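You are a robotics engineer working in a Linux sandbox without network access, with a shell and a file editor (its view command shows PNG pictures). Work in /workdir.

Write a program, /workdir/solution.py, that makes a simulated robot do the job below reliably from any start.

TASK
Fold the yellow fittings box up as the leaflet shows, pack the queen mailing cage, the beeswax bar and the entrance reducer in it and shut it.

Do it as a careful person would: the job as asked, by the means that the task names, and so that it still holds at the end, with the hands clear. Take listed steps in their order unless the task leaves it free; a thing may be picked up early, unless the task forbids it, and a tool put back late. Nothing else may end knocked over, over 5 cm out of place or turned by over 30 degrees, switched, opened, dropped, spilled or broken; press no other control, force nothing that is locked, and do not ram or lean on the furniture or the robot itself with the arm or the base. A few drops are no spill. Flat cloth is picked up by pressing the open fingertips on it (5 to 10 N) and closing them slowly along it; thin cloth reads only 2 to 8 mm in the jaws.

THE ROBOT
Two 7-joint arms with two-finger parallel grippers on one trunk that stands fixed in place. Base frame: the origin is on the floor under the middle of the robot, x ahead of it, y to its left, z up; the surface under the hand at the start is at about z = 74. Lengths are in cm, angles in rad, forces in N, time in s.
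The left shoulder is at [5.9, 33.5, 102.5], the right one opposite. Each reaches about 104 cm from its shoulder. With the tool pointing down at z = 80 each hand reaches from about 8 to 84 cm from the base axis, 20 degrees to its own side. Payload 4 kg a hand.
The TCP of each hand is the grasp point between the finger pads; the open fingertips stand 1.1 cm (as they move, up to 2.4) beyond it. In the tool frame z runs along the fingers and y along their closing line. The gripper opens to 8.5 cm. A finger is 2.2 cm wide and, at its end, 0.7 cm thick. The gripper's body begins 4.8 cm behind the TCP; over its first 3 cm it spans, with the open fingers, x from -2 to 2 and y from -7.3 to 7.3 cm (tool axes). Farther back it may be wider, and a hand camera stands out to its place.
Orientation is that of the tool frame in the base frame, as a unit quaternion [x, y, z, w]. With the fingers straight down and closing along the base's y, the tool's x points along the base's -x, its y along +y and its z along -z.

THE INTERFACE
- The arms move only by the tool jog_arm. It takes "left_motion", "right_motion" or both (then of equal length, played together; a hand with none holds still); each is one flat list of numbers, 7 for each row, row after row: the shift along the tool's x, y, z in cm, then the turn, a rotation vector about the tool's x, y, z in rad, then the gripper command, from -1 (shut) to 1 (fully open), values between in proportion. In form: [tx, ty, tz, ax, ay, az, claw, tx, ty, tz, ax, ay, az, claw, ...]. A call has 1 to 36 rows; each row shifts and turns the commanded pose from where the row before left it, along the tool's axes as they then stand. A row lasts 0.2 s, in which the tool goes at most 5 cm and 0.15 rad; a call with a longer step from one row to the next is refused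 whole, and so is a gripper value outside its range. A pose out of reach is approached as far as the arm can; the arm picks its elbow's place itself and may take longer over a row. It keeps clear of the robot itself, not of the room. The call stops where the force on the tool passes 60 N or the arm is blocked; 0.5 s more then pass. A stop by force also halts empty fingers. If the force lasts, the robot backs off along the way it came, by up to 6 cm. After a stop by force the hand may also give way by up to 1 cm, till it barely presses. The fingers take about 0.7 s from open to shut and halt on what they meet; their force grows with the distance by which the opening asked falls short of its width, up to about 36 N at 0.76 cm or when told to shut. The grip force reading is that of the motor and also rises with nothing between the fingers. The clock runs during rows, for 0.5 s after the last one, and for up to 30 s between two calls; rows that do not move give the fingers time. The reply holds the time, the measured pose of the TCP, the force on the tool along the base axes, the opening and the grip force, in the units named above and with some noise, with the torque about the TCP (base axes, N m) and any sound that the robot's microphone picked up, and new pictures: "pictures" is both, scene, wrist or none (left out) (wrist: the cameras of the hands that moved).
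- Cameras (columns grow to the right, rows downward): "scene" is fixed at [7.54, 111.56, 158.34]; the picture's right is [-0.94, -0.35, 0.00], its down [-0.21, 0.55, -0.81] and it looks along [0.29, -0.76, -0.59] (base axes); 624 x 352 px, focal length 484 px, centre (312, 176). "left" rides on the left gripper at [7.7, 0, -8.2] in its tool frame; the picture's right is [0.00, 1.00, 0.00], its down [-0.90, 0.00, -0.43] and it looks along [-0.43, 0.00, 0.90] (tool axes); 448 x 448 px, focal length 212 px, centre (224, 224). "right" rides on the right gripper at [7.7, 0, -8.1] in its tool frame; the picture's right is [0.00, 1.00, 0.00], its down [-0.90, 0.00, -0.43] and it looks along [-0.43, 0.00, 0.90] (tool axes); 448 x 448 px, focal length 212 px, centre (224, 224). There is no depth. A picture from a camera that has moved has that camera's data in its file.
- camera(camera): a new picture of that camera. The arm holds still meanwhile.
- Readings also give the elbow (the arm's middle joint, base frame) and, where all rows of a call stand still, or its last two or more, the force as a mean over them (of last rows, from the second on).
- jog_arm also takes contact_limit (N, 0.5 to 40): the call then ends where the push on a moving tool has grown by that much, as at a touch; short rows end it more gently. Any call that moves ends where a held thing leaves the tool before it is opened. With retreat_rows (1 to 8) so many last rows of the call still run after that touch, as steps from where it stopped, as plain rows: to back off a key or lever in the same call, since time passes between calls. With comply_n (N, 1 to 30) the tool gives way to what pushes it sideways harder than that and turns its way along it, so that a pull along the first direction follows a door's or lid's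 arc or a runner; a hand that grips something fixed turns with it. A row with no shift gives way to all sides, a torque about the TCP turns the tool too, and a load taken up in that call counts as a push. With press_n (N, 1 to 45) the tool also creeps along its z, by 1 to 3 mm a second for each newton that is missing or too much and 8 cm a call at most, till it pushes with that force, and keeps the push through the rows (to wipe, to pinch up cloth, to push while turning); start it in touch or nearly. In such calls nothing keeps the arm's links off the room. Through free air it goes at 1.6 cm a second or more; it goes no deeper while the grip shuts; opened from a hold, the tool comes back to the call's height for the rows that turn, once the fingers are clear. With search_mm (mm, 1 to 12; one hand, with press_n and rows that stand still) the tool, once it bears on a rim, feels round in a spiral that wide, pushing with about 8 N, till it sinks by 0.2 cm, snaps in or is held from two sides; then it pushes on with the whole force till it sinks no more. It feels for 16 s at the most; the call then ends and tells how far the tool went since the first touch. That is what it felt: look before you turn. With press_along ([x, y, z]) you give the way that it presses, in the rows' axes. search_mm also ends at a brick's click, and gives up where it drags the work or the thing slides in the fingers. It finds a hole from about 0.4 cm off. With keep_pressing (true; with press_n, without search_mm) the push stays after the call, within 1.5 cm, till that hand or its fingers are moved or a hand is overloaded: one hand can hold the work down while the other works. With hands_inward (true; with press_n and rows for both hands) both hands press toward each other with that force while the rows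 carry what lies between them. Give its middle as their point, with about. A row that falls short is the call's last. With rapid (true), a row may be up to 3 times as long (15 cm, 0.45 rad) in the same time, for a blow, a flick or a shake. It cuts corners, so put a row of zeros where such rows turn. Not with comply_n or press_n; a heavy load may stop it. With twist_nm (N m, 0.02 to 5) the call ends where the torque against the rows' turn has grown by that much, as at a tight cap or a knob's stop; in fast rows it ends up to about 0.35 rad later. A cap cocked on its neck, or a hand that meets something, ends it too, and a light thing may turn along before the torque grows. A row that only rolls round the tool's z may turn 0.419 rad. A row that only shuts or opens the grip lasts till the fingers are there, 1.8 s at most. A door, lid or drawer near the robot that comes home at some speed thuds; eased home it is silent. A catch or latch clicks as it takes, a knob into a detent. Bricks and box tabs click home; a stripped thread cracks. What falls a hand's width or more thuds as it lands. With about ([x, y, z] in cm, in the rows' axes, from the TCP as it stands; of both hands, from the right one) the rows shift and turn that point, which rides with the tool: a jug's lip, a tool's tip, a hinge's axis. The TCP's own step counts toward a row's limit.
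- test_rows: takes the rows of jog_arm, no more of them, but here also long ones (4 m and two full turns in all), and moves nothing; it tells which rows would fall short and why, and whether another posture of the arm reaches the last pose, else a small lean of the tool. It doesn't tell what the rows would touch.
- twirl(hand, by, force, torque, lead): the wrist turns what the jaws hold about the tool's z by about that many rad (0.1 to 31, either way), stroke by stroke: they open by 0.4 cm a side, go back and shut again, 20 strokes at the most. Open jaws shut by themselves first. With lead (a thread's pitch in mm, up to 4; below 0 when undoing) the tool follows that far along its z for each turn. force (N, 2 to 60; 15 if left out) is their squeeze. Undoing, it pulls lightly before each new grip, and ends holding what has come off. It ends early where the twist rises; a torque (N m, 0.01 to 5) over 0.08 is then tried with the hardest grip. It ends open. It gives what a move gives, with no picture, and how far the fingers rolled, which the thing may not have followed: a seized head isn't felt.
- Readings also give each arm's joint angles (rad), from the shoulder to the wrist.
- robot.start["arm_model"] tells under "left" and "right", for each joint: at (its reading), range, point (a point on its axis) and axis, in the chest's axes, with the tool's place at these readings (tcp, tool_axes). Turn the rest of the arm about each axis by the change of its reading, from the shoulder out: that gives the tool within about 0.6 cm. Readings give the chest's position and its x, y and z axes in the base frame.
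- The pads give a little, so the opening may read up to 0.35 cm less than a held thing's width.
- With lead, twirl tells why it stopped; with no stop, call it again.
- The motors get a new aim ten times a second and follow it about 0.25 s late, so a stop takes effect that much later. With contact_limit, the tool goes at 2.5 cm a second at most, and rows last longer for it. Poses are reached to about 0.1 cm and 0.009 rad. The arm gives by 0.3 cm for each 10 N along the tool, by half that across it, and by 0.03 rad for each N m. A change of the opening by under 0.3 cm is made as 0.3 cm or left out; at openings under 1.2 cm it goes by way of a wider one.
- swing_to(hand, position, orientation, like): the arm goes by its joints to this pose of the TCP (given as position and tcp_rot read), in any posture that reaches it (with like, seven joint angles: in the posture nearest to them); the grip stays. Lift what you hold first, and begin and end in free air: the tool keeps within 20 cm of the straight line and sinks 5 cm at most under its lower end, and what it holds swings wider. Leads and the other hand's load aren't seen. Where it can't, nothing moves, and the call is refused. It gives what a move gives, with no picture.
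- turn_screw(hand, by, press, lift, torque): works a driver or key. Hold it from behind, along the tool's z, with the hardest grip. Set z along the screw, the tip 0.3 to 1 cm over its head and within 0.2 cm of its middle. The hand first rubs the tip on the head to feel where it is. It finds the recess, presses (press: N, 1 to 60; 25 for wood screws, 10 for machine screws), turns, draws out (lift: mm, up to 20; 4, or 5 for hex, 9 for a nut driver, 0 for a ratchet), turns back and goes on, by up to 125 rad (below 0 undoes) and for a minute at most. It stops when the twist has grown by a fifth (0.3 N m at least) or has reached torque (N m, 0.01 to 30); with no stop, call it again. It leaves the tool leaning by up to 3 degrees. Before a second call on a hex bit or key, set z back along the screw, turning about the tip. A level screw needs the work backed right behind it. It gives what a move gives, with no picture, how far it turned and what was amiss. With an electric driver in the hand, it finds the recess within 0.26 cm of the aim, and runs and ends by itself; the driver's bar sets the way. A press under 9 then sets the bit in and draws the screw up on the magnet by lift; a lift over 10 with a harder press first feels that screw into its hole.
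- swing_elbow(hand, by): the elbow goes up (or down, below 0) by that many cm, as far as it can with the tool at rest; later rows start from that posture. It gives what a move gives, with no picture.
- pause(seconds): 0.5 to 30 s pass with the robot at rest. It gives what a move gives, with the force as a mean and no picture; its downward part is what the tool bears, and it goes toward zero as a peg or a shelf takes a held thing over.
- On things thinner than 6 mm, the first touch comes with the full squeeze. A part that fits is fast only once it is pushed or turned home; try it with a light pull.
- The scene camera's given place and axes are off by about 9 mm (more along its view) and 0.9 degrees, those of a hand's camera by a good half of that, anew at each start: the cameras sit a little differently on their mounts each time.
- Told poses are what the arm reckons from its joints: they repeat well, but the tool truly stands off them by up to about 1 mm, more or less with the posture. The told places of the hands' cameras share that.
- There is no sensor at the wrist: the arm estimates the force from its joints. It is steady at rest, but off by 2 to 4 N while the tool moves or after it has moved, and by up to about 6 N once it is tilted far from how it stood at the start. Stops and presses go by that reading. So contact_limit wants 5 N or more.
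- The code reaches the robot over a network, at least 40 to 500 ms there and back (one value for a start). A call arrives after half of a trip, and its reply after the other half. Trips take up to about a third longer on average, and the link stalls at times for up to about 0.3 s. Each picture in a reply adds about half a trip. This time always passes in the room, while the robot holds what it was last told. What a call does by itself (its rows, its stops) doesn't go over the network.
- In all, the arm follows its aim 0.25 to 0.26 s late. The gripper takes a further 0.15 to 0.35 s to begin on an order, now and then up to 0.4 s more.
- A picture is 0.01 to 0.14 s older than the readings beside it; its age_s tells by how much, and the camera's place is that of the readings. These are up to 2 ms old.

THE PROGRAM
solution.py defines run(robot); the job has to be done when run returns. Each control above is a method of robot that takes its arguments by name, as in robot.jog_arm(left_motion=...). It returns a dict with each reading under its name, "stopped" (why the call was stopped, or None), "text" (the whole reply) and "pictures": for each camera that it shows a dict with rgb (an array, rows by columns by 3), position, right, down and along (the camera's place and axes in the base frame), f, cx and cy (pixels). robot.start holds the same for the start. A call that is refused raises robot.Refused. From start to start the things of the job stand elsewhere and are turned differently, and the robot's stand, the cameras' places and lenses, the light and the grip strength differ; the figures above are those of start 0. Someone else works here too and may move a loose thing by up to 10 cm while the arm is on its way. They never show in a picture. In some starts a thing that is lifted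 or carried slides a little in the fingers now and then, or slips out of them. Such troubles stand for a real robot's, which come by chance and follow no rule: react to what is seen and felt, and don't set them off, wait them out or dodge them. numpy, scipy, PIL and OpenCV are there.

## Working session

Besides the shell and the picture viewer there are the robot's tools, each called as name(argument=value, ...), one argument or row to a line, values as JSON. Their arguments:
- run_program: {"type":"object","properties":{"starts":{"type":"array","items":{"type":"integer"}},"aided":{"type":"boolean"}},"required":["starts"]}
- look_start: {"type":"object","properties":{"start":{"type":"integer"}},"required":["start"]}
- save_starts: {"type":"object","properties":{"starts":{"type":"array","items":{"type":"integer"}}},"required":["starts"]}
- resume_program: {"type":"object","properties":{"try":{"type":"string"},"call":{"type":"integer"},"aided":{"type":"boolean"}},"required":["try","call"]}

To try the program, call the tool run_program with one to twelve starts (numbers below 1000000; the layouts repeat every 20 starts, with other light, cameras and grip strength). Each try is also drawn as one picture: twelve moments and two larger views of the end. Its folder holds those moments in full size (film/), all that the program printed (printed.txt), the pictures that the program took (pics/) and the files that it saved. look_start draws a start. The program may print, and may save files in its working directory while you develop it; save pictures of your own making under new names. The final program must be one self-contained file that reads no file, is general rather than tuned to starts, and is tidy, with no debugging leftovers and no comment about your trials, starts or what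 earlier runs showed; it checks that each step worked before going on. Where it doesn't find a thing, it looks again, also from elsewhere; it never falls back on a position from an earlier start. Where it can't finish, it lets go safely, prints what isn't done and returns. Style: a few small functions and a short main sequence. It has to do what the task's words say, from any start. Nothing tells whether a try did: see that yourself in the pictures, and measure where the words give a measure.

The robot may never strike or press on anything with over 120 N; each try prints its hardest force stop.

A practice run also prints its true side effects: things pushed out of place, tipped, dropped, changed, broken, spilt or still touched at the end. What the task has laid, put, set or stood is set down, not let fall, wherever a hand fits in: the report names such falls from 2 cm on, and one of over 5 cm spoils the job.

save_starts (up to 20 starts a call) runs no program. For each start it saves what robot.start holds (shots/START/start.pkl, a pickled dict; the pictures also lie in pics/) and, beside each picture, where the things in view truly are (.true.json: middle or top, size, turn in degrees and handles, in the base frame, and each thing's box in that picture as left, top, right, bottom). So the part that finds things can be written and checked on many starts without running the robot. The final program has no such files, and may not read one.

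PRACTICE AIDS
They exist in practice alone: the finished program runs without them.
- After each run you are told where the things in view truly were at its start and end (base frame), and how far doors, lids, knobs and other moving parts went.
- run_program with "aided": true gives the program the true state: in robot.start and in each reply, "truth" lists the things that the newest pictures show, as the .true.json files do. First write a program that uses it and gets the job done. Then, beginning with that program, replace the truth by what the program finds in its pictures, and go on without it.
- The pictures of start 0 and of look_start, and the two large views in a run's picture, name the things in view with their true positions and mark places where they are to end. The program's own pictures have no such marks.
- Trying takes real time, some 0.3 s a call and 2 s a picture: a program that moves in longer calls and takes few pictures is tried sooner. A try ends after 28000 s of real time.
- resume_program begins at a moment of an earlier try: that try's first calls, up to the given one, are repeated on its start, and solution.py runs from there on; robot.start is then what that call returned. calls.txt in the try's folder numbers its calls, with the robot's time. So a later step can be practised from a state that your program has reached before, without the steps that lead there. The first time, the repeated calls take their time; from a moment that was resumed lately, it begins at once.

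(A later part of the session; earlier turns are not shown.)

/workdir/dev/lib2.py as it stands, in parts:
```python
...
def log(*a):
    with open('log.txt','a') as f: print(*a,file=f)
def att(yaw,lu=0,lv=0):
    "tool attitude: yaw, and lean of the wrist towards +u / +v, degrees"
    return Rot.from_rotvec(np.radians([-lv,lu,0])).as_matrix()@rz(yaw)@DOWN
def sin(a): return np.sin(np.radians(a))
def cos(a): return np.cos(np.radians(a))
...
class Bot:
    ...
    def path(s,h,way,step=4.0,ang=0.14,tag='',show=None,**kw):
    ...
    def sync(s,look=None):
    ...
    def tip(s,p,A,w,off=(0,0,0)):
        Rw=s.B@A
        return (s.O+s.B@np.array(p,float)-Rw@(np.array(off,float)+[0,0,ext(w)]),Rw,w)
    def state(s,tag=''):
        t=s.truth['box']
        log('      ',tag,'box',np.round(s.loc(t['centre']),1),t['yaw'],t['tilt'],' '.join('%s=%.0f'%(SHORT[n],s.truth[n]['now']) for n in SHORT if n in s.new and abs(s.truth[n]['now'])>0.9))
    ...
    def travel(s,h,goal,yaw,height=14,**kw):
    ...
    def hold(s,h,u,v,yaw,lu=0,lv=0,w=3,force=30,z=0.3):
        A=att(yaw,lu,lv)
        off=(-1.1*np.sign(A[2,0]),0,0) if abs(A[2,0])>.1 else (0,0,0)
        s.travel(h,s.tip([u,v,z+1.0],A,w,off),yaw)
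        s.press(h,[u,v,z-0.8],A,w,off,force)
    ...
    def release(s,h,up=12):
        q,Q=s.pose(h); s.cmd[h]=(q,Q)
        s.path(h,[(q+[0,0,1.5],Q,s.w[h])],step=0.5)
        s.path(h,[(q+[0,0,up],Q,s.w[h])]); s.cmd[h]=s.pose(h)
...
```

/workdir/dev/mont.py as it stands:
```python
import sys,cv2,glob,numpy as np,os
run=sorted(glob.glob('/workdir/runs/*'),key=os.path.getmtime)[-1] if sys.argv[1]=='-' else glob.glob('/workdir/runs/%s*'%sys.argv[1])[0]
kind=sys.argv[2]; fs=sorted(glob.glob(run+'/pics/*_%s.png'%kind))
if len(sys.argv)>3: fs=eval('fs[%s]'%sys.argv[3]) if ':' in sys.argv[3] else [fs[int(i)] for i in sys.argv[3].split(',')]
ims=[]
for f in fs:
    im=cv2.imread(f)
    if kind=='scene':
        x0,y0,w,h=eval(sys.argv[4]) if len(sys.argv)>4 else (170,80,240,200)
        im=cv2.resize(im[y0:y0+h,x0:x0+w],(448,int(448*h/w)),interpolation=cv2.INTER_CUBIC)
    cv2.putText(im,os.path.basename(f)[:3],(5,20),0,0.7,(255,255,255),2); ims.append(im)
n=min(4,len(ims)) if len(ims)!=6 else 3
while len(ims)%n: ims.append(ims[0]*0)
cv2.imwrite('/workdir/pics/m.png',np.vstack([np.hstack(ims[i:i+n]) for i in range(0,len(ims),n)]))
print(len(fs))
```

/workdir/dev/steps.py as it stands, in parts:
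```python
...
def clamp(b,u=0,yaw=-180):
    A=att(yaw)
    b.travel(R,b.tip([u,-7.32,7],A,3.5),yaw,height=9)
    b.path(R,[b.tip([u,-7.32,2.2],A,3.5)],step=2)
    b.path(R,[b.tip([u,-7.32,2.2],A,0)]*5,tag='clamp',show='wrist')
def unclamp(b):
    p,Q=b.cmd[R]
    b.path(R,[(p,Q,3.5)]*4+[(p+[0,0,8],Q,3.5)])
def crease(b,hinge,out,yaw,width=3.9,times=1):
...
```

View /workdir/start0/pics/000_scene.png

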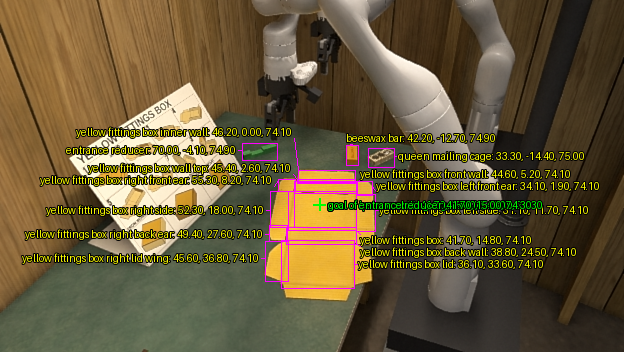

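View /workdir/pics/leaflet.png

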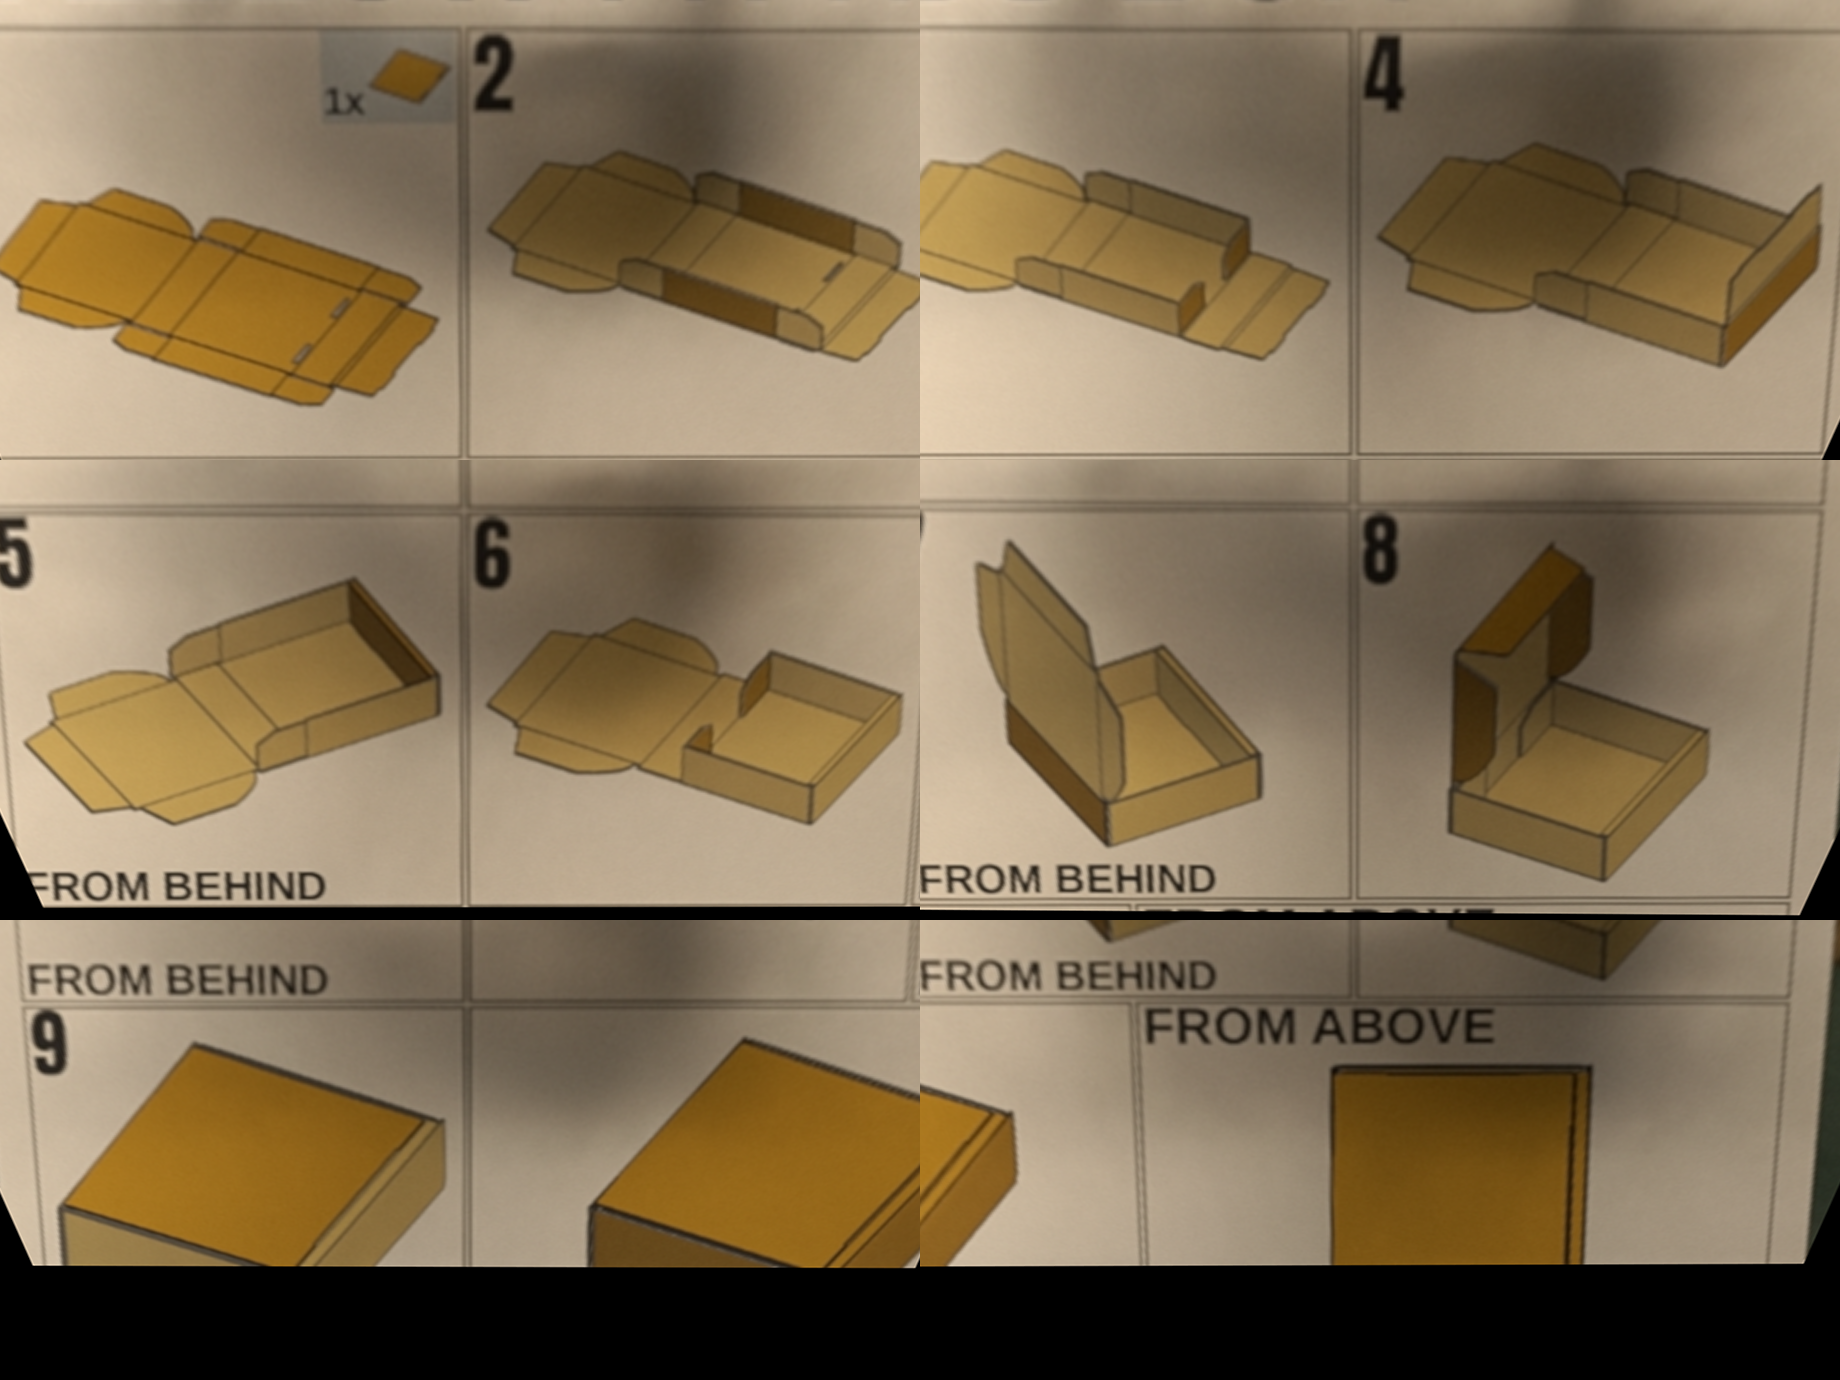

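View /workdir/pics/leaf8.png

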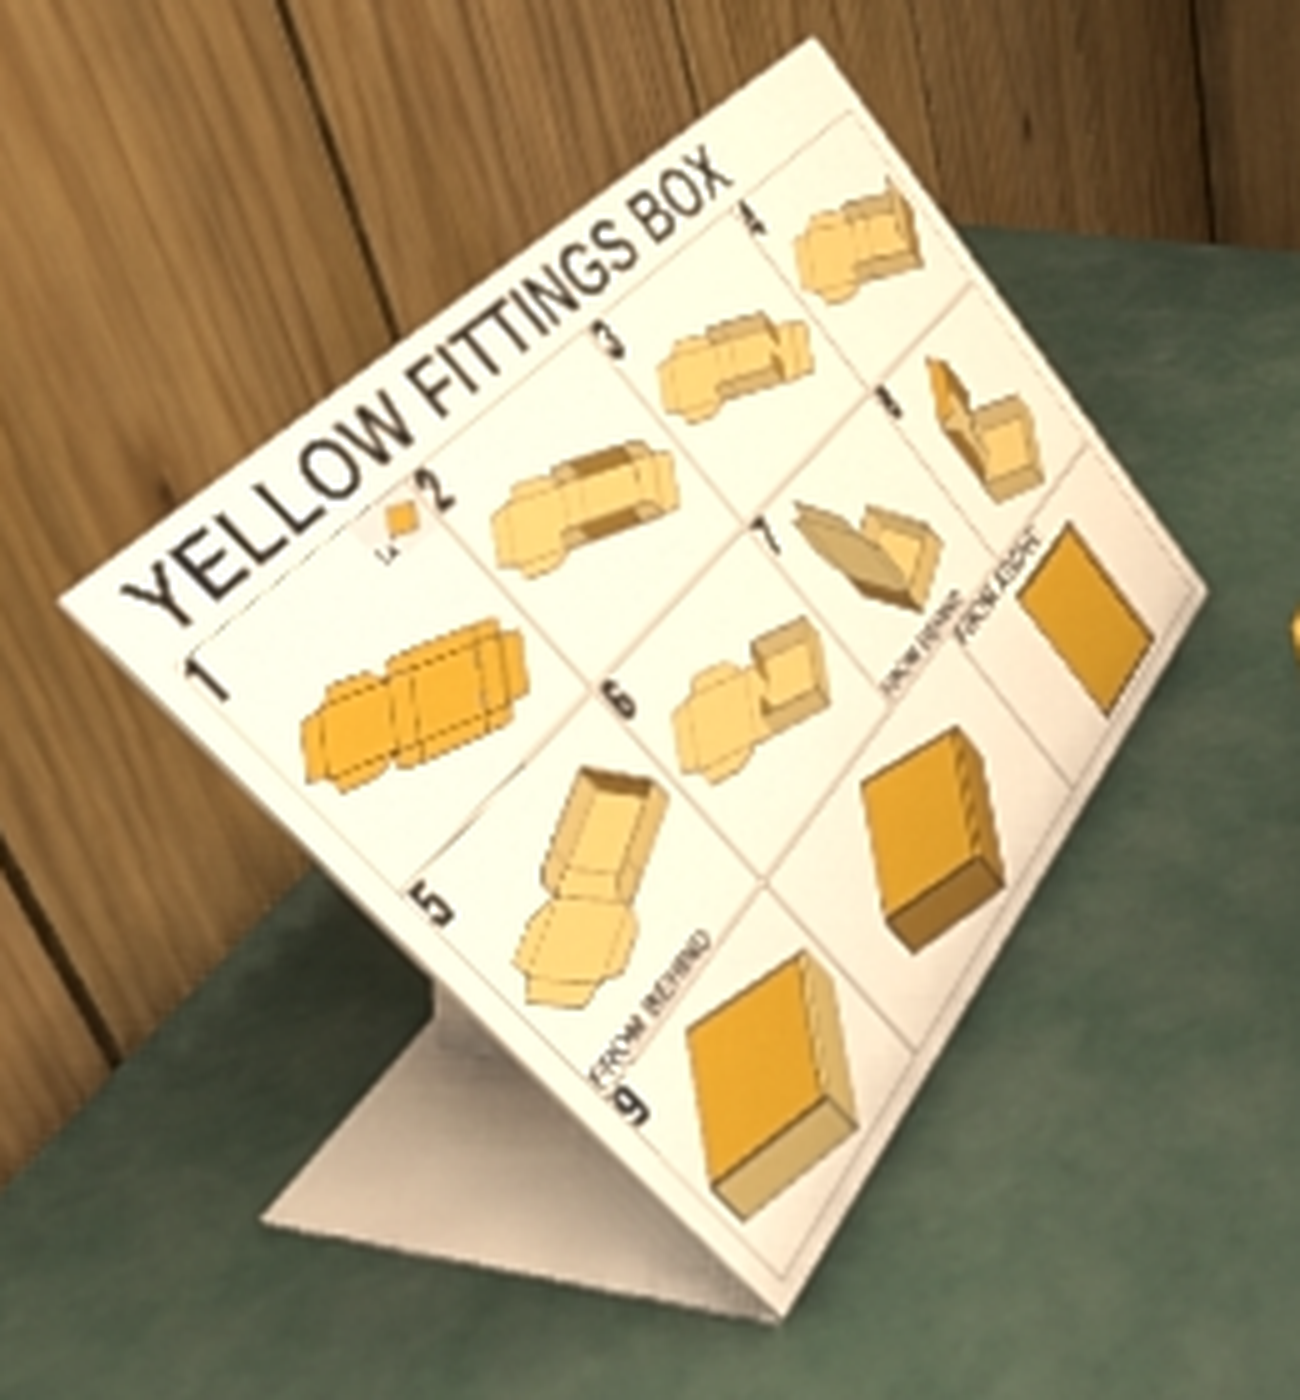

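View /workdir/pics/layouts.png

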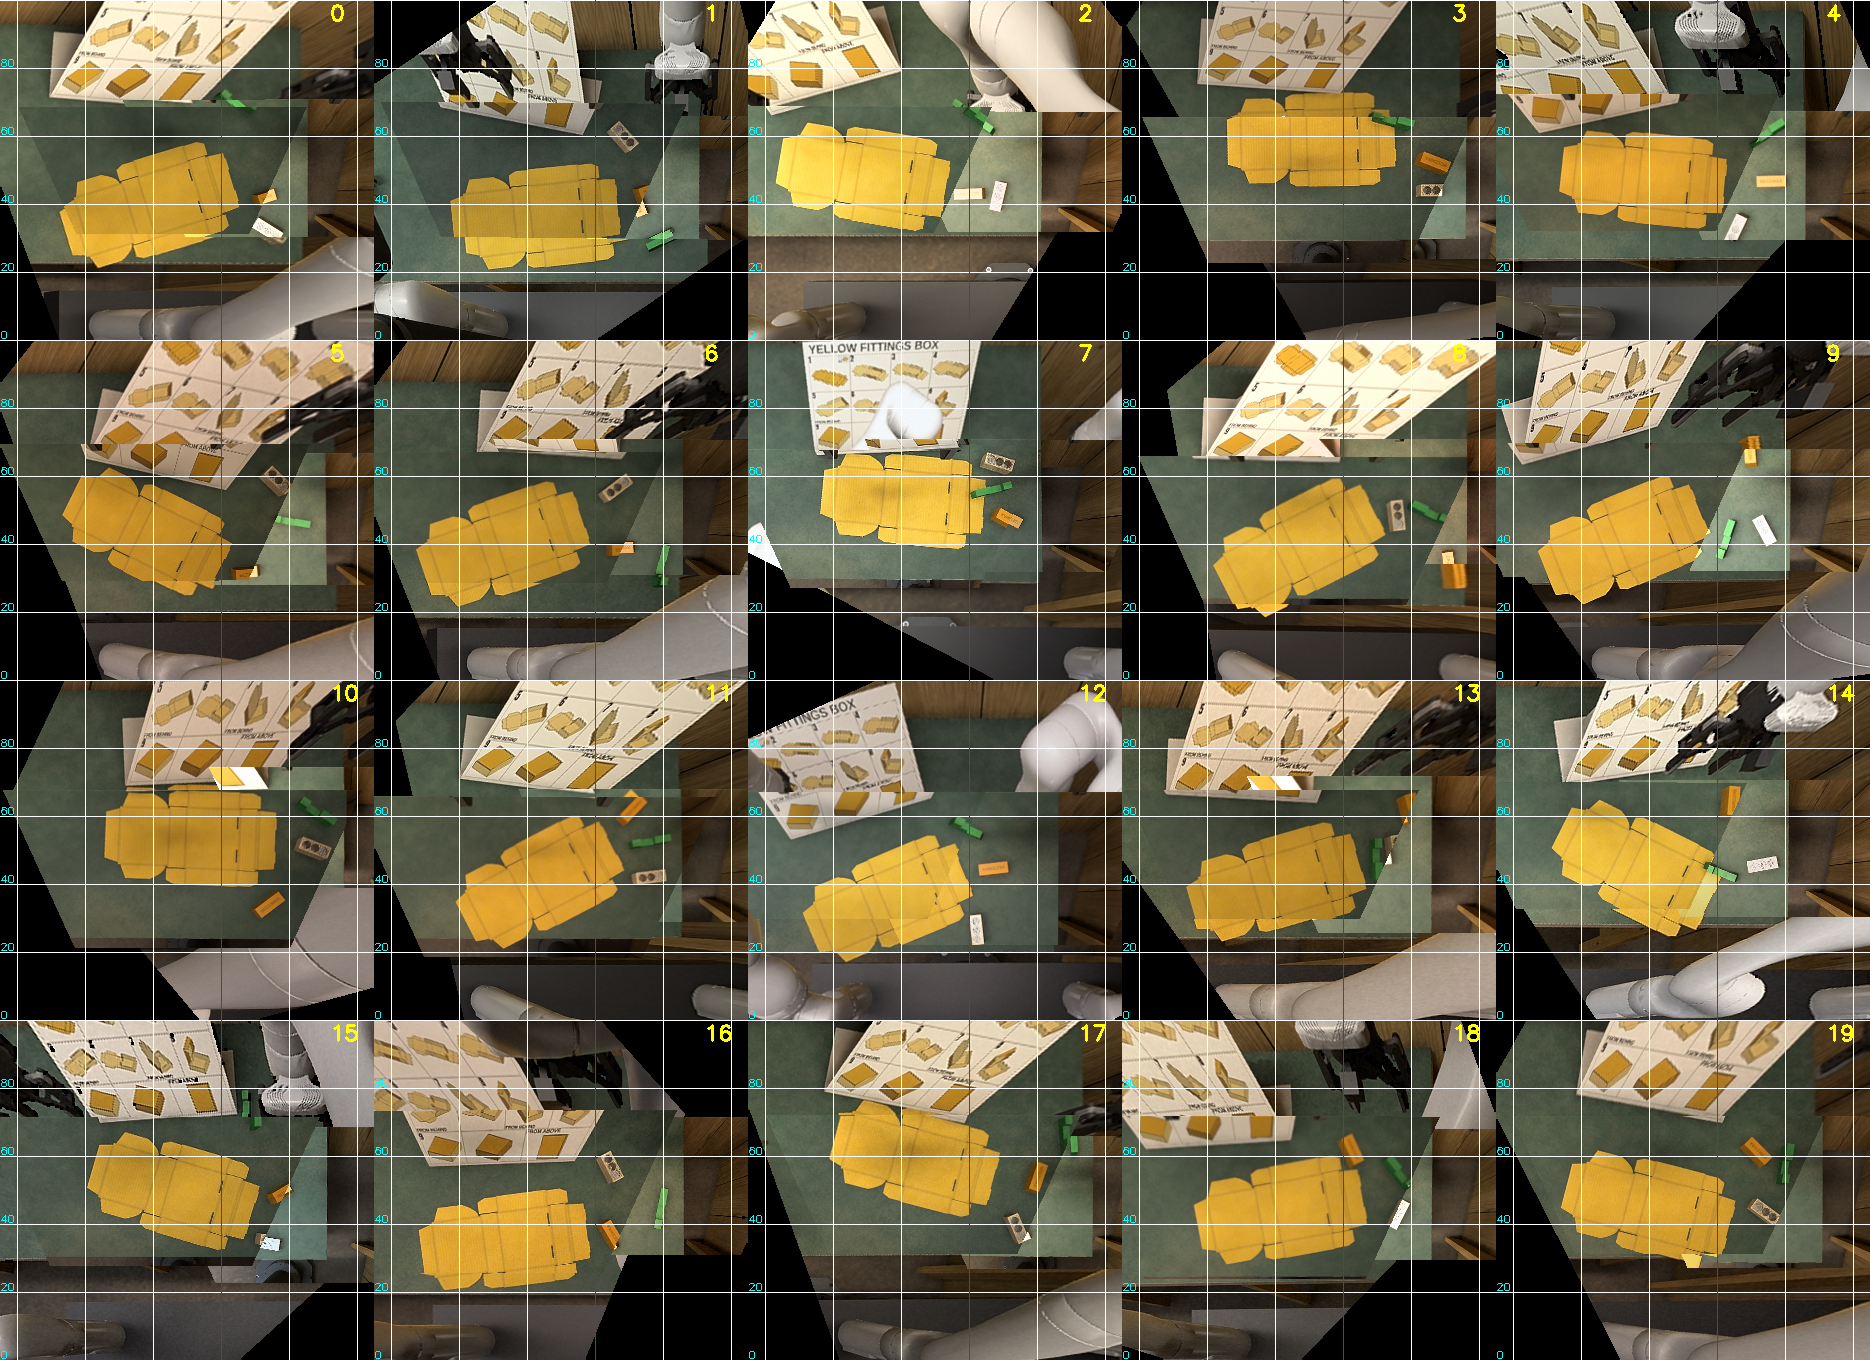

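```bash
cd /workdir; dev/mk <<'E'
def run(robot):
    b=Bot(robot); b.sync(L); b.state()
    b.travel(R,b.tip([0,-7.32,9],att(-180),3.5),-180); b.sync(R)
    clamp(b)
    p,Q=b.cmd[R]; b.path(R,[(p+[-5,0,0],Q,0)],step=1); unclamp(b); b.sync(L)
    b.hold(R,-3,16.5,-90,0,-30,w=4.5); b.sync(R)
    crease(b,(8.2,20.3),(1,0),180)
    b.travel(L,b.tip([0,36,12],att(270),3),270)
    b.release(R,6); b.sync(L); b.state()
    clamp(b); b.sync(L); b.state(); log('MARK',b.n)
E
```

```text
(no output)
```

resume_program(
  try="025_start4",
  call=147,
  aided=true,
)

```text
start 4: the program ran to its end; ended at 383 s after 30 calls; force stops 0; side effects: kit box front is still touched; kit box inner is still touched; picture: runs/026_start4/film.png
truly, at the start (base frame, cm): yellow fittings box middle [47.4, 15.6, 74.1], turned -6.0 degrees; queen mailing cage middle [33.2, -6.2, 75.0], turned -26.0 degrees; yellow fittings box inside top [47.5, 15.8, 74.3], turned -6.0 degrees; beeswax bar middle [46.7, -16.1, 74.9], turned -89.0 degrees; entrance reducer middle [60.6, -15.0, 74.9], turned -58.0 degrees; yellow fittings box back wall middle [48.4, 25.6, 74.1], turned to -0.0 degrees (shut 90.0, open 0.0); yellow fittings box right back ear middle [59.4, 24.5, 74.1], turned to 0.0 degrees (shut 90.0, open 0.0); yellow fittings box lid middle [49.4, 35.1, 74.1], turned to 0.0 degrees (shut 90.0, open 0.0); yellow fittings box right lid wing middle [59.4, 34.5, 74.1], turned to 0.0 degrees (shut 90.0, open 0.0); fittings box leaflet middle [75.2, 34.6, 87.3], turned -77.0 degrees; yellow fittings box right side middle [58.5, 14.5, 74.1], turned to 0.0 degrees (shut 90.0, open 0.0); yellow fittings box left back ear middle [37.4, 26.7, 74.1], turned to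 0.0 degrees (shut 90.0, open 0.0); yellow fittings box left lid wing middle [39.4, 36.4, 74.1], turned to 0.0 degrees (shut 90.0, open 0.0); yellow fittings box lid flap middle [50.3, 44.2, 74.1], turned to 0.0 degrees (shut 90.0, open 0.0); yellow fittings box inner wall middle [45.9, 0.2, 74.1], turned to 0.0 degrees (shut 90.0, open 0.0); yellow fittings box left side middle [36.4, 16.7, 74.1], turned to 0.0 degrees (shut 90.0, open 0.0)
truly, at the end (base frame, cm): yellow fittings box middle [43.3, 16.4, 74.2], turned 0.0 degrees; queen mailing cage middle [33.2, -6.2, 75.0], turned -26.0 degrees; yellow fittings box inside top [43.3, 16.5, 74.3], turned 0.0 degrees; beeswax bar middle [46.7, -16.1, 74.9], turned -89.0 degrees; entrance reducer middle [60.6, -15.0, 74.9], turned -58.0 degrees; yellow fittings box wall top middle [43.4, 9.0, 79.0], turned to 88.3 degrees (shut 90.0, open 0.0); yellow fittings box inner wall middle [43.4, 9.3, 76.6], turned to 92.3 degrees (shut 90.0, open 0.0); yellow fittings box front wall middle [43.4, 8.7, 76.6], turned to 89.5 degrees (shut 90.0, open 0.0); yellow fittings box right front ear middle [49.1, 9.0, 76.6], turned to 89.6 degrees (shut 90.0, open 0.0); yellow fittings box right side middle [52.0, 16.4, 76.6], turned to 89.4 degrees (shut 90.0, open 0.0); yellow fittings box left side middle [34.7, 16.3, 76.6], turned to 89.4 degrees (shut 90.0, open 0.0); yellow fittings box lid flap middle [43.2, 42.9, 76.1], turned to 96.5 degrees (shut 90.0, open 0.0); yellow fittings box right back ear middle [49.3, 24.0, 76.6], turned to 84.6 degrees (shut 90.0, open 0.0); yellow fittings box left back ear middle [37.3, 23.9, 76.6], turned to 84.2 degrees (shut 90.0, open 0.0); yellow fittings box back wall middle [43.3, 26.4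, 74.2], turned to -0.0 degrees (shut 90.0, open 0.0); yellow fittings box lid middle [43.3, 36.0, 74.2], turned to 0.0 degrees (shut 90.0, open 0.0)
truly, parts that move: yellow fittings box back wall turns from 90 (shut) to 0 (open) degrees: -0 at the start, -0.2 to 0.1 on the way, -0 at the end; yellow fittings box right back ear turns from 90 (shut) to 0 (open) degrees: 0 at the start, -33.5 to 163.7 on the way, 84.6 at the end; yellow fittings box lid turns from 90 (shut) to 0 (open) degrees: 0 at the start, 0 to 0.2 on the way, 0 at the end; yellow fittings box right lid wing turns from 90 (shut) to 0 (open) degrees: 0 at the start, 0 to 172 on the way, 91.4 at the end; yellow fittings box right side turns from 90 (shut) to 0 (open) degrees: 0 at the start, 0 to 89.6 on the way, 89.4 at the end; yellow fittings box left back ear turns from 90 (shut) to 0 (open) degrees: 0 at the start, -34.2 to 163.3 on the way, 84.2 at the end; yellow fittings box left lid wing turns from 90 (shut) to 0 (open) degrees: 0 at the start, 0 to 172 on the way, 91.6 at the end; yellow fittings box lid flap turns from 90 (shut) to 0 (open) degrees: 0 at the start, 0 to 96.6 on the way, 96.5 at the end
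```

```bash
cd /workdir; dev/l; tail -2 $(ls -dt runs/* | head -1)/calls.txt
```

```text
  sync [48.53 15.92 74.  ] 0.1 6
        box [-0.  -0.   0.2] 0.0 0 nS=89 fS=89 fBE=85 WT=90 IW=89 FL=97 nW=92
  sync [48.52 15.93 74.  ] 0.0 7
4 clamp r tip [-0.08 -7.27  2.24] err [-0.07  0.05  0.06] 0.005 F [ 1.1 -0.1  0.4] w 0.97  elb [ 20.   3. 120.]
        box [-0.   0.1  0.2] 0.0 0 nS=89 fS=89 fFE=90 nBE=84 fBE=85 FW=90 WT=90 FL=97 nW=92
  sync [43.52 15.94 74.  ] 0.2 7
9 hold r tip [-2.96 17.66  0.77] err [ 0.2   0.18 -0.16] 0.020 F [ -3.2 -10.1  29.4] w 4.88  elb [ 20.   2. 122.]
  sync [43.58 16.13 74.  ] 0.1 7
11 table l tip [14.13 20.28  0.08] err [0. 0. 0.] 0.006 F [-0.8  2.4  2.7] w 3.0 touch elb [ 36.  48. 128.]
12 bite l tip [13.06 20.52  0.4 ] err [0.99 0.21 0.32] 0.028 F [14.3  4.8 -1.4] w 3.0  elb [ 35.  48. 129.]
13 lift l tip [10.9  20.37  3.45] err [0.5  0.06 0.46] 0.016 F [8.3 2.8 3.8] w 3.0  elb [ 33.  47. 131.]
        box [-0.2  0.2  0.2] 0.0 0 nS=89 fS=89 nBE=84 fBE=85 IW=91 FL=97 nW=92 fW=31
  sync [43.36 16.34 74.  ] 0.3 6
16 over l tip [ 6.37 20.34  0.72] err [0.26 0.03 0.82] 0.006 F [-1.4  1.1 14.8] w 3.08  elb [ 32.  47. 132.]
        box [0.  0.1 0.2] 0.0 0 nS=89 fS=89 fBE=85 FW=89 WT=88 FL=97 nW=92 fW=172
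        box [0.  0.1 0.2] 0.0 0 nS=89 fS=89 fBE=85 WT=88 IW=91 FL=97 nW=92 fW=91
  sync [43.34 16.26 74.  ] 0.3 7
        box [-0.   0.   0.2] 0.0 0 nS=89 fS=89 nBE=84 fBE=85 FW=89 WT=88 FL=97 nW=92 fW=91
24 clamp r tip [ 0.02 -7.24  2.27] err [0.02 0.08 0.09] 0.001 F [ 0.9 -0.7 -0.4] w 0.97  elb [ 15.   3. 122.]
        box [-0.   0.1  0.2] 0.0 0 nS=89 fS=89 fFE=90 nBE=84 fBE=85 FW=90 WT=88 IW=92 FL=96
  sync [43.34 16.36 74.  ] 0.3 7
        box [-0.   0.   0.2] 0.0 0 nS=89 fS=89 fFE=90 nBE=84 fBE=85 FW=90 WT=88 IW=92 FL=96
MARK 24
176 382.3 s jog_arm
177 382.5 s camera
```

```bash
cd /workdir; cat >> dev/steps.py <<'E'
def lidpt(be,la,d):
    f=be+la
    return np.array([7.65+4.81*cos(be)+d*cos(f)+.15*sin(f),.15+4.81*sin(be)+d*sin(f)-.15*cos(f)])
def lidtip(b,be,la,d,lean,u=0,yaw=0):
    k=np.sign(att(yaw)[1,1])
    side=-1 if be+la<180-(-lean) else 1
    return b.tip([u,*lidpt(be,la,d)],att(yaw,0,lean),0,(0,-k*0.7*np.clip((180+lean-be-la)/15,0,1),0))
E
dev/mk <<'E'
def run(robot):
    b=Bot(robot); b.sync(L); b.state(); b.w[R]=0
    A=att(0,0,-7)
    b.travel(L,b.tip([0,26.1,7],A,3),0,height=9)
    b.path(L,[b.tip([0,26.6,1.5],A,3)],step=2); b.path(L,[b.tip([0,26.6,1.5],A,0)]*4,tag='pinch',show='wrist')
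    def G(t):
        v,z=18.95,1.35
        return b.tip([0,7.65+v*cos(t)-z*sin(t),.15+v*sin(t)+z*cos(t)],att(0,0,-7-t*.6),0)
    for t in (10,20,30,40): b.path(L,[G(t-5),G(t),G(t),G(t)],step=2,tag='up',show='wrist')
    p,Q=b.cmd[L]; b.path(L,[(p,Q,5)]*4+[(p-Q[:,2]*6,Q,5)],show='both')
    b.travel(L,b.tip([0,32,3],att(0,0,45),0),0,height=18,show='both'); b.sync(L); b.state(); log('MARK',b.n)
E
```

```text
(no output)
```

resume_program(
  try="026_start4",
  call=177,
  aided=true,
)

```text
start 4: the program ran to its end; ended at 408 s after 12 calls; force stops 0; side effects: kit box front is still touched; kit box inner is still touched; picture: runs/027_start4/film.png
truly, at the start (base frame, cm): yellow fittings box middle [47.4, 15.6, 74.1], turned -6.0 degrees; queen mailing cage middle [33.2, -6.2, 75.0], turned -26.0 degrees; yellow fittings box inside top [47.5, 15.8, 74.3], turned -6.0 degrees; beeswax bar middle [46.7, -16.1, 74.9], turned -89.0 degrees; entrance reducer middle [60.6, -15.0, 74.9], turned -58.0 degrees; yellow fittings box back wall middle [48.4, 25.6, 74.1], turned to -0.0 degrees (shut 90.0, open 0.0); yellow fittings box right back ear middle [59.4, 24.5, 74.1], turned to 0.0 degrees (shut 90.0, open 0.0); yellow fittings box lid middle [49.4, 35.1, 74.1], turned to 0.0 degrees (shut 90.0, open 0.0); yellow fittings box right lid wing middle [59.4, 34.5, 74.1], turned to 0.0 degrees (shut 90.0, open 0.0); fittings box leaflet middle [75.2, 34.6, 87.3], turned -77.0 degrees; yellow fittings box right side middle [58.5, 14.5, 74.1], turned to 0.0 degrees (shut 90.0, open 0.0); yellow fittings box left back ear middle [37.4, 26.7, 74.1], turned to 0.0 degrees (shut 90.0, open 0.0); yellow fittings box left lid wing middle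 [39.4, 36.4, 74.1], turned to 0.0 degrees (shut 90.0, open 0.0); yellow fittings box lid flap middle [50.3, 44.2, 74.1], turned to 0.0 degrees (shut 90.0, open 0.0); yellow fittings box inner wall middle [45.9, 0.2, 74.1], turned to 0.0 degrees (shut 90.0, open 0.0); yellow fittings box left side middle [36.4, 16.7, 74.1], turned to 0.0 degrees (shut 90.0, open 0.0)
truly, at the end (base frame, cm): yellow fittings box middle [43.4, 16.3, 74.2], turned 0.0 degrees; queen mailing cage middle [33.2, -6.2, 75.0], turned -26.0 degrees; yellow fittings box inside top [43.4, 16.5, 74.3], turned 0.0 degrees; beeswax bar middle [46.7, -16.1, 74.9], turned -89.0 degrees; entrance reducer middle [60.6, -15.0, 74.9], turned -58.0 degrees; yellow fittings box wall top middle [43.4, 9.0, 79.0], turned to 88.1 degrees (shut 90.0, open 0.0); yellow fittings box inner wall middle [43.4, 9.3, 76.6], turned to 92.5 degrees (shut 90.0, open 0.0); yellow fittings box front wall middle [43.4, 8.7, 76.6], turned to 89.5 degrees (shut 90.0, open 0.0); yellow fittings box right front ear middle [49.1, 9.0, 76.6], turned to 89.6 degrees (shut 90.0, open 0.0); yellow fittings box left front ear middle [37.6, 9.0, 76.6], turned to 89.6 degrees (shut 90.0, open 0.0); yellow fittings box lid flap middle [43.2, 42.9, 78.1], turned to 86.6 degrees (shut 90.0, open 0.0); yellow fittings box right side middle [52.0, 16.4, 76.6], turned to 89.4 degrees (shut 90.0, open 0.0); yellow fittings box left side middle [34.7, 16.3, 76.6], turned to 89.4 degrees (shut 90.0, open 0.0); yellow fittings box lid middle [43.3, 35.9, 75.4], turned to 1.4 degrees (shut 90.0, open 0.0); yellow fittings box left lid wing middle [35.1, 36.0, 77.2], turned to 91.6 degrees (shut 90.0, open 0.0); yellow fittings box right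 back ear middle [49.3, 23.9, 76.6], turned to 84.5 degrees (shut 90.0, open 0.0)
truly, parts that move: yellow fittings box back wall turns from 90 (shut) to 0 (open) degrees: -0 at the start, -0.2 to 26.5 on the way, 5 at the end; yellow fittings box right back ear turns from 90 (shut) to 0 (open) degrees: 0 at the start, 0 to 84.7 on the way, 84.5 at the end; yellow fittings box lid turns from 90 (shut) to 0 (open) degrees: 0 at the start, 0 to 17.4 on the way, 1.4 at the end; yellow fittings box right lid wing turns from 90 (shut) to 0 (open) degrees: 0 at the start, 0 to 172 on the way, 91.3 at the end; yellow fittings box right side turns from 90 (shut) to 0 (open) degrees: 0 at the start, 0 to 89.4 on the way, 89.4 at the end; yellow fittings box left back ear turns from 90 (shut) to 0 (open) degrees: 0 at the start, 0 to 84.3 on the way, 84.2 at the end; yellow fittings box left lid wing turns from 90 (shut) to 0 (open) degrees: 0 at the start, 0 to 91.6 on the way, 91.6 at the end; yellow fittings box lid flap turns from 90 (shut) to 0 (open) degrees: 0 at the start, 0 to 97 on the way, 86.6 at the end
```

```bash
cd /workdir; dev/l; tail -1 $(ls -dt runs/* | head -1)/calls.txt
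```

```text
  sync [43.34 16.36 74.  ] 0.3 7
        box [-0.   0.   0.2] 0.0 0 nS=89 fS=89 nBE=84 fBE=85 FW=90 WT=88 FL=96 nW=92 fW=91
4 pinch l tip [-0.01 26.52  1.59] err [-0.01 -0.08  0.1 ] 0.005 F [-2.2  3.  -2.1] w 0.32  elb [ 28.  62. 124.]
        box [ 0.1 -0.1  0.2] 0.0 0 nS=89 fS=89 nBE=84 fBE=85 FW=90 WT=88 FL=97 nW=92 fW=91
5 up l tip [-0.02 26.05  4.8 ] err [-0.02 -0.03  0.04] 0.003 F [-2.9  2.3 -2.9] w 0.32  elb [ 29.  58. 127.]
        box [ 0.1 -0.1  0.2] 0.0 0 nS=89 fS=89 nBE=84 fBE=84 FW=90 WT=88 BW=6 LID=5 FL=92 nW=92 fW=91
6 up l tip [-0.05 24.98  7.95] err [-0.05 -0.02  0.06] 0.004 F [-0.5  3.2 -2.5] w 0.29  elb [ 30.  54. 130.]
        box [ 0.1 -0.2  0.2] 0.0 0 nS=89 fS=89 nBE=84 fBE=84 FW=90 WT=88 BW=11 LID=10 FL=87 nW=92 fW=91
7 up l tip [-0.08 23.39 10.81] err [-0.07 -0.01  0.02] 0.007 F [ 0.   3.3 -1.5] w 0.32  elb [ 32.  50. 131.]
        box [ 0.1 -0.2  0.1] 0.0 0 nS=89 fS=89 nBE=84 fBE=84 FW=90 WT=88 BW=18 LID=15 FL=82 nW=92 fW=91
8 up l tip [-0.01 21.35 13.45] err [0.   0.04 0.08] 0.008 F [-3.   4.3 -0.1] w 0.32  elb [ 33.  46. 132.]
        box [ 0.1 -0.2  0.1] 0.0 0 nS=89 fS=89 nBE=84 fBE=84 FW=90 WT=88 BW=26 LID=17 FL=78 nW=92 fW=91
        box [ 0.1 -0.1  0.2] 0.0 0 nS=89 fS=89 nBE=84 fBE=84 FW=90 WT=88 BW=5 LID=1 FL=87 nW=92 fW=91
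        box [ 0.1 -0.1  0.2] 0.0 0 nS=89 fS=89 nFE=90 fBE=84 FW=90 WT=88 IW=92 LID=1 FL=87 nW=92 fW=91
  sync [43.36 16.34 74.  ] 0.3 4
        box [ 0.  -0.   0.2] 0.0 0 nS=89 fS=89 nFE=90 fBE=84 FW=90 WT=88 IW=92 LID=1 FL=87 nW=92 fW=91
MARK 10
189 407.6 s camera
```

```bash
cd /workdir; dev/mk <<'E'
def run(robot):
    b=Bot(robot); b.sync(L); b.state(); b.w[R]=0
    A=att(0,0,-7)
    b.travel(L,b.tip([0,26.1,7],A,3),0,height=9)
    b.path(L,[b.tip([0,26.6,1.5],A,3)],step=2); b.path(L,[b.tip([0,26.6,1.5],A,0)]*4,tag='pinch',show='wrist')
    def G(t):
        v,z=18.95,1.35
        return b.tip([0,7.65+v*cos(t)-z*sin(t),.15+v*sin(t)+z*cos(t)],att(0,0,-7-t*1.1),0)
    b.path(L,[G(t) for t in range(5,36,5)],step=2,tag='up',show='wrist')
    p,Q=b.cmd[L]; b.path(L,[(p,Q,4)]*4+[(p-Q[:,2]*6,Q,4)],show='wrist')
    b.travel(L,b.tip([0,32,1.5],att(0,0,45),0),0,height=18,show='wrist'); log('MARK',b.n)
    b.path(L,[b.tip([0,25,1.4],att(0,0,45),0,(0,-.7,0))],step=2,tag='under',show='wrist')
    b.path(L,[lidtip(b,t*.58,t*.42,12.8,45) for t in range(20,91,10)],step=2,tag='90',show='wrist')
    b.path(L,[lidtip(b,62,38,12,45),lidtip(b,70,40,10,45),lidtip(b,78,42,8,45)],step=1,tag='120',show='both')
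    b.path(L,[lidtip(b,88,44,7,40)]*3,step=1,tag='132',show='both'); log('MARK',b.n)
    b.path(L,[lidtip(b,89,52,7,35)]*3,step=1,tag='141',show='both')
E
```

```text
(no output)
```

resume_program(
  try="026_start4",
  call=177,
  aided=true,
)

```text
start 4: the program ran to its end; ended at 416 s after 14 calls; force stops 1, the hardest at 60 N; side effects: kit box front is still touched; kit box inner is still touched; picture: runs/028_start4/film.png
truly, at the start (base frame, cm): yellow fittings box middle [47.4, 15.6, 74.1], turned -6.0 degrees; queen mailing cage middle [33.2, -6.2, 75.0], turned -26.0 degrees; yellow fittings box inside top [47.5, 15.8, 74.3], turned -6.0 degrees; beeswax bar middle [46.7, -16.1, 74.9], turned -89.0 degrees; entrance reducer middle [60.6, -15.0, 74.9], turned -58.0 degrees; yellow fittings box back wall middle [48.4, 25.6, 74.1], turned to -0.0 degrees (shut 90.0, open 0.0); yellow fittings box right back ear middle [59.4, 24.5, 74.1], turned to 0.0 degrees (shut 90.0, open 0.0); yellow fittings box lid middle [49.4, 35.1, 74.1], turned to 0.0 degrees (shut 90.0, open 0.0); yellow fittings box right lid wing middle [59.4, 34.5, 74.1], turned to 0.0 degrees (shut 90.0, open 0.0); fittings box leaflet middle [75.2, 34.6, 87.3], turned -77.0 degrees; yellow fittings box right side middle [58.5, 14.5, 74.1], turned to 0.0 degrees (shut 90.0, open 0.0); yellow fittings box left back ear middle [37.4, 26.7, 74.1], turned to 0.0 degrees (shut 90.0, open 0.0); yellow fittings box left lid wing middle [39.4, 36.4, 74.1], turned to 0.0 degrees (shut 90.0, open 0.0); yellow fittings box lid flap middle [50.3, 44.2, 74.1], turned to 0.0 degrees (shut 90.0, open 0.0); yellow fittings box inner wall middle [45.9, 0.2, 74.1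], turned to 0.0 degrees (shut 90.0, open 0.0); yellow fittings box left side middle [36.4, 16.7, 74.1], turned to 0.0 degrees (shut 90.0, open 0.0)
truly, at the end (base frame, cm): yellow fittings box middle [43.4, 16.3, 74.2], turned 0.0 degrees; queen mailing cage middle [33.2, -6.2, 75.0], turned -26.0 degrees; yellow fittings box inside top [43.4, 16.5, 74.3], turned 0.0 degrees; beeswax bar middle [46.7, -16.1, 74.9], turned -89.0 degrees; entrance reducer middle [60.6, -15.0, 74.9], turned -58.0 degrees; yellow fittings box wall top middle [43.4, 9.0, 79.0], turned to 87.6 degrees (shut 90.0, open 0.0); yellow fittings box inner wall middle [43.4, 9.3, 76.6], turned to 93.0 degrees (shut 90.0, open 0.0); yellow fittings box front wall middle [43.4, 8.6, 76.6], turned to 89.6 degrees (shut 90.0, open 0.0); yellow fittings box right front ear middle [49.2, 9.0, 76.6], turned to 89.6 degrees (shut 90.0, open 0.0); yellow fittings box left front ear middle [37.6, 9.0, 76.6], turned to 89.6 degrees (shut 90.0, open 0.0); yellow fittings box left back ear middle [37.3, 23.9, 76.6], turned to 84.1 degrees (shut 90.0, open 0.0); yellow fittings box right back ear middle [49.3, 23.9, 76.6], turned to 84.5 degrees (shut 90.0, open 0.0); yellow fittings box right side middle [52.0, 16.4, 76.6], turned to 89.3 degrees (shut 90.0, open 0.0); yellow fittings box left side middle [34.7, 16.3, 76.6], turned to 89.4 degrees (shut 90.0, open 0.0); yellow fittings box back wall middle [43.3, 26.4, 74.3], turned to 2.8 degrees (shut 90.0, open 0.0); yellow fittings box lid middle [43.3, 35.9, 74.7], turned to -0.0 degrees (shut 90.0, open 0.0)
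truly, parts that move: yellow fittings box back wall turns from 90 (shut) to 0 (open) degrees: -0 at the start, -0 to 2.8 on the way, 2.8 at the end; yellow fittings box right back ear turns from 90 (shut) to 0 (open) degrees: 0 at the start, 0 to 84.6 on the way, 84.5 at the end; yellow fittings box lid turns from 90 (shut) to 0 (open) degrees: 0 at the start, -1 to 12.5 on the way, -0 at the end; yellow fittings box right lid wing turns from 90 (shut) to 0 (open) degrees: 0 at the start, 0 to 91.3 on the way, 91.3 at the end; yellow fittings box right side turns from 90 (shut) to 0 (open) degrees: 0 at the start, 0 to 89.4 on the way, 89.3 at the end; yellow fittings box left back ear turns from 90 (shut) to 0 (open) degrees: 0 at the start, 0 to 84.2 on the way, 84.1 at the end; yellow fittings box left lid wing turns from 90 (shut) to 0 (open) degrees: 0 at the start, 0 to 91.6 on the way, 91.6 at the end; yellow fittings box lid flap turns from 90 (shut) to 0 (open) degrees: 0 at the start, 0 to 136.7 on the way, 136.7 at the end
```

```bash
cd /workdir; dev/l; tail -1 $(ls -dt runs/* | head -1)/calls.txt; python3 dev/mont.py - left -4:
```

```text
  sync [43.34 16.36 74.  ] 0.3 7
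        box [-0.   0.   0.2] 0.0 0 nS=89 fS=89 fFE=90 nBE=84 fBE=85 FW=90 WT=88 IW=92 FL=96
4 pinch l tip [ 0.02 26.56  1.61] err [ 0.01 -0.05  0.12] 0.005 F [-1.7  1.9 -0.9] w 0.32  elb [ 28.  62. 124.]
        box [-0.   0.   0.2] 0.0 0 nS=89 fS=89 fFE=90 fBE=85 FW=90 WT=88 IW=92 FL=97 nW=92 fW=91
5 up l tip [-0.01 23.38 10.84] err [-0.01  1.16 -1.11] 0.105 F [-2.3  2.7 -3.2] w 0.32  elb [ 37.  43. 129.]
        box [0.1 0.  0.4] 0.0 2 nS=89 fS=89 fFE=90 fBE=85 FW=90 WT=88 IW=92 LID=12 FL=98 nW=92 fW=91
        box [ 0.1 -0.1  0.2] 0.0 0 nS=89 fS=89 fFE=90 fBE=84 FW=90 WT=88 IW=93 FL=97 nW=92 fW=91
   STOP stopped in row 20 (left hand): the force on the tool passed its limit at 60 N (the readings are from after the stop); the commanded pose is now the measured one
        box [ 0.1 -0.1  0.2] 0.0 0 nS=89 fS=89 fFE=90 nBE=84 fBE=84 FW=90 WT=88 IW=93 BW=1 FL=97
  TRAVEL off left [-0.16  4.29 -1.16] 0.1125452389478965 [-1.337, 1.981, -2.03, 1.272, 1.175, 1.916, 3.065]
MARK 8
9 under l tip [ 0.05 25.75  0.98] err [0.04 0.26 0.08] 0.004 F [-1.8 10.2  2.1] w 0.0  elb [14. 72. 88.]
        box [ 0.1 -0.5  0.1] 0.0 0 nS=89 fS=89 nFE=90 fFE=90 FW=90 WT=88 IW=93 LID=-1 FL=137 nW=92 fW=91
10 90 l tip [ 0.02 11.32 16.27] err [0.02 0.08 0.01] 0.004 F [-0.6  5.7 -3. ] w 0.0  elb [ 23.  71. 100.]
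        box [ 0.1 -0.1  0.2] 0.0 0 nS=89 fS=89 nFE=90 fFE=90 nBE=84 fBE=84 FW=90 WT=88 IW=93 BW=3
11 120 l tip [ 0.03  5.33 11.42] err [0.03 0.06 0.05] 0.004 F [-1.4  3.9 -0.7] w 0.0  elb [27. 70. 98.]
        box [ 0.1 -0.1  0.2] 0.0 0 nS=89 fS=89 nFE=90 fFE=90 nBE=84 fBE=84 FW=90 WT=88 IW=93 BW=3
12 132 l tip [0.03 3.83 9.84] err [0.02 0.06 0.02] 0.007 F [-2.   5.3  0.6] w 0.0  elb [ 29.  68. 100.]
        box [ 0.1 -0.1  0.2] 0.0 0 nS=89 fS=89 nFE=90 fFE=90 nBE=84 fBE=84 FW=90 WT=88 IW=93 BW=3
MARK 12
13 141 l tip [0.04 3.06 9.14] err [0.04 0.11 0.06] 0.003 F [-0.9  3.5 -0.8] w 0.0  elb [ 31.  67. 103.]
        box [ 0.1 -0.1  0.2] 0.0 0 nS=89 fS=89 nFE=90 fFE=90 nBE=84 fBE=84 FW=90 WT=88 IW=93 BW=3
191 416.3 s jog_arm
4
```

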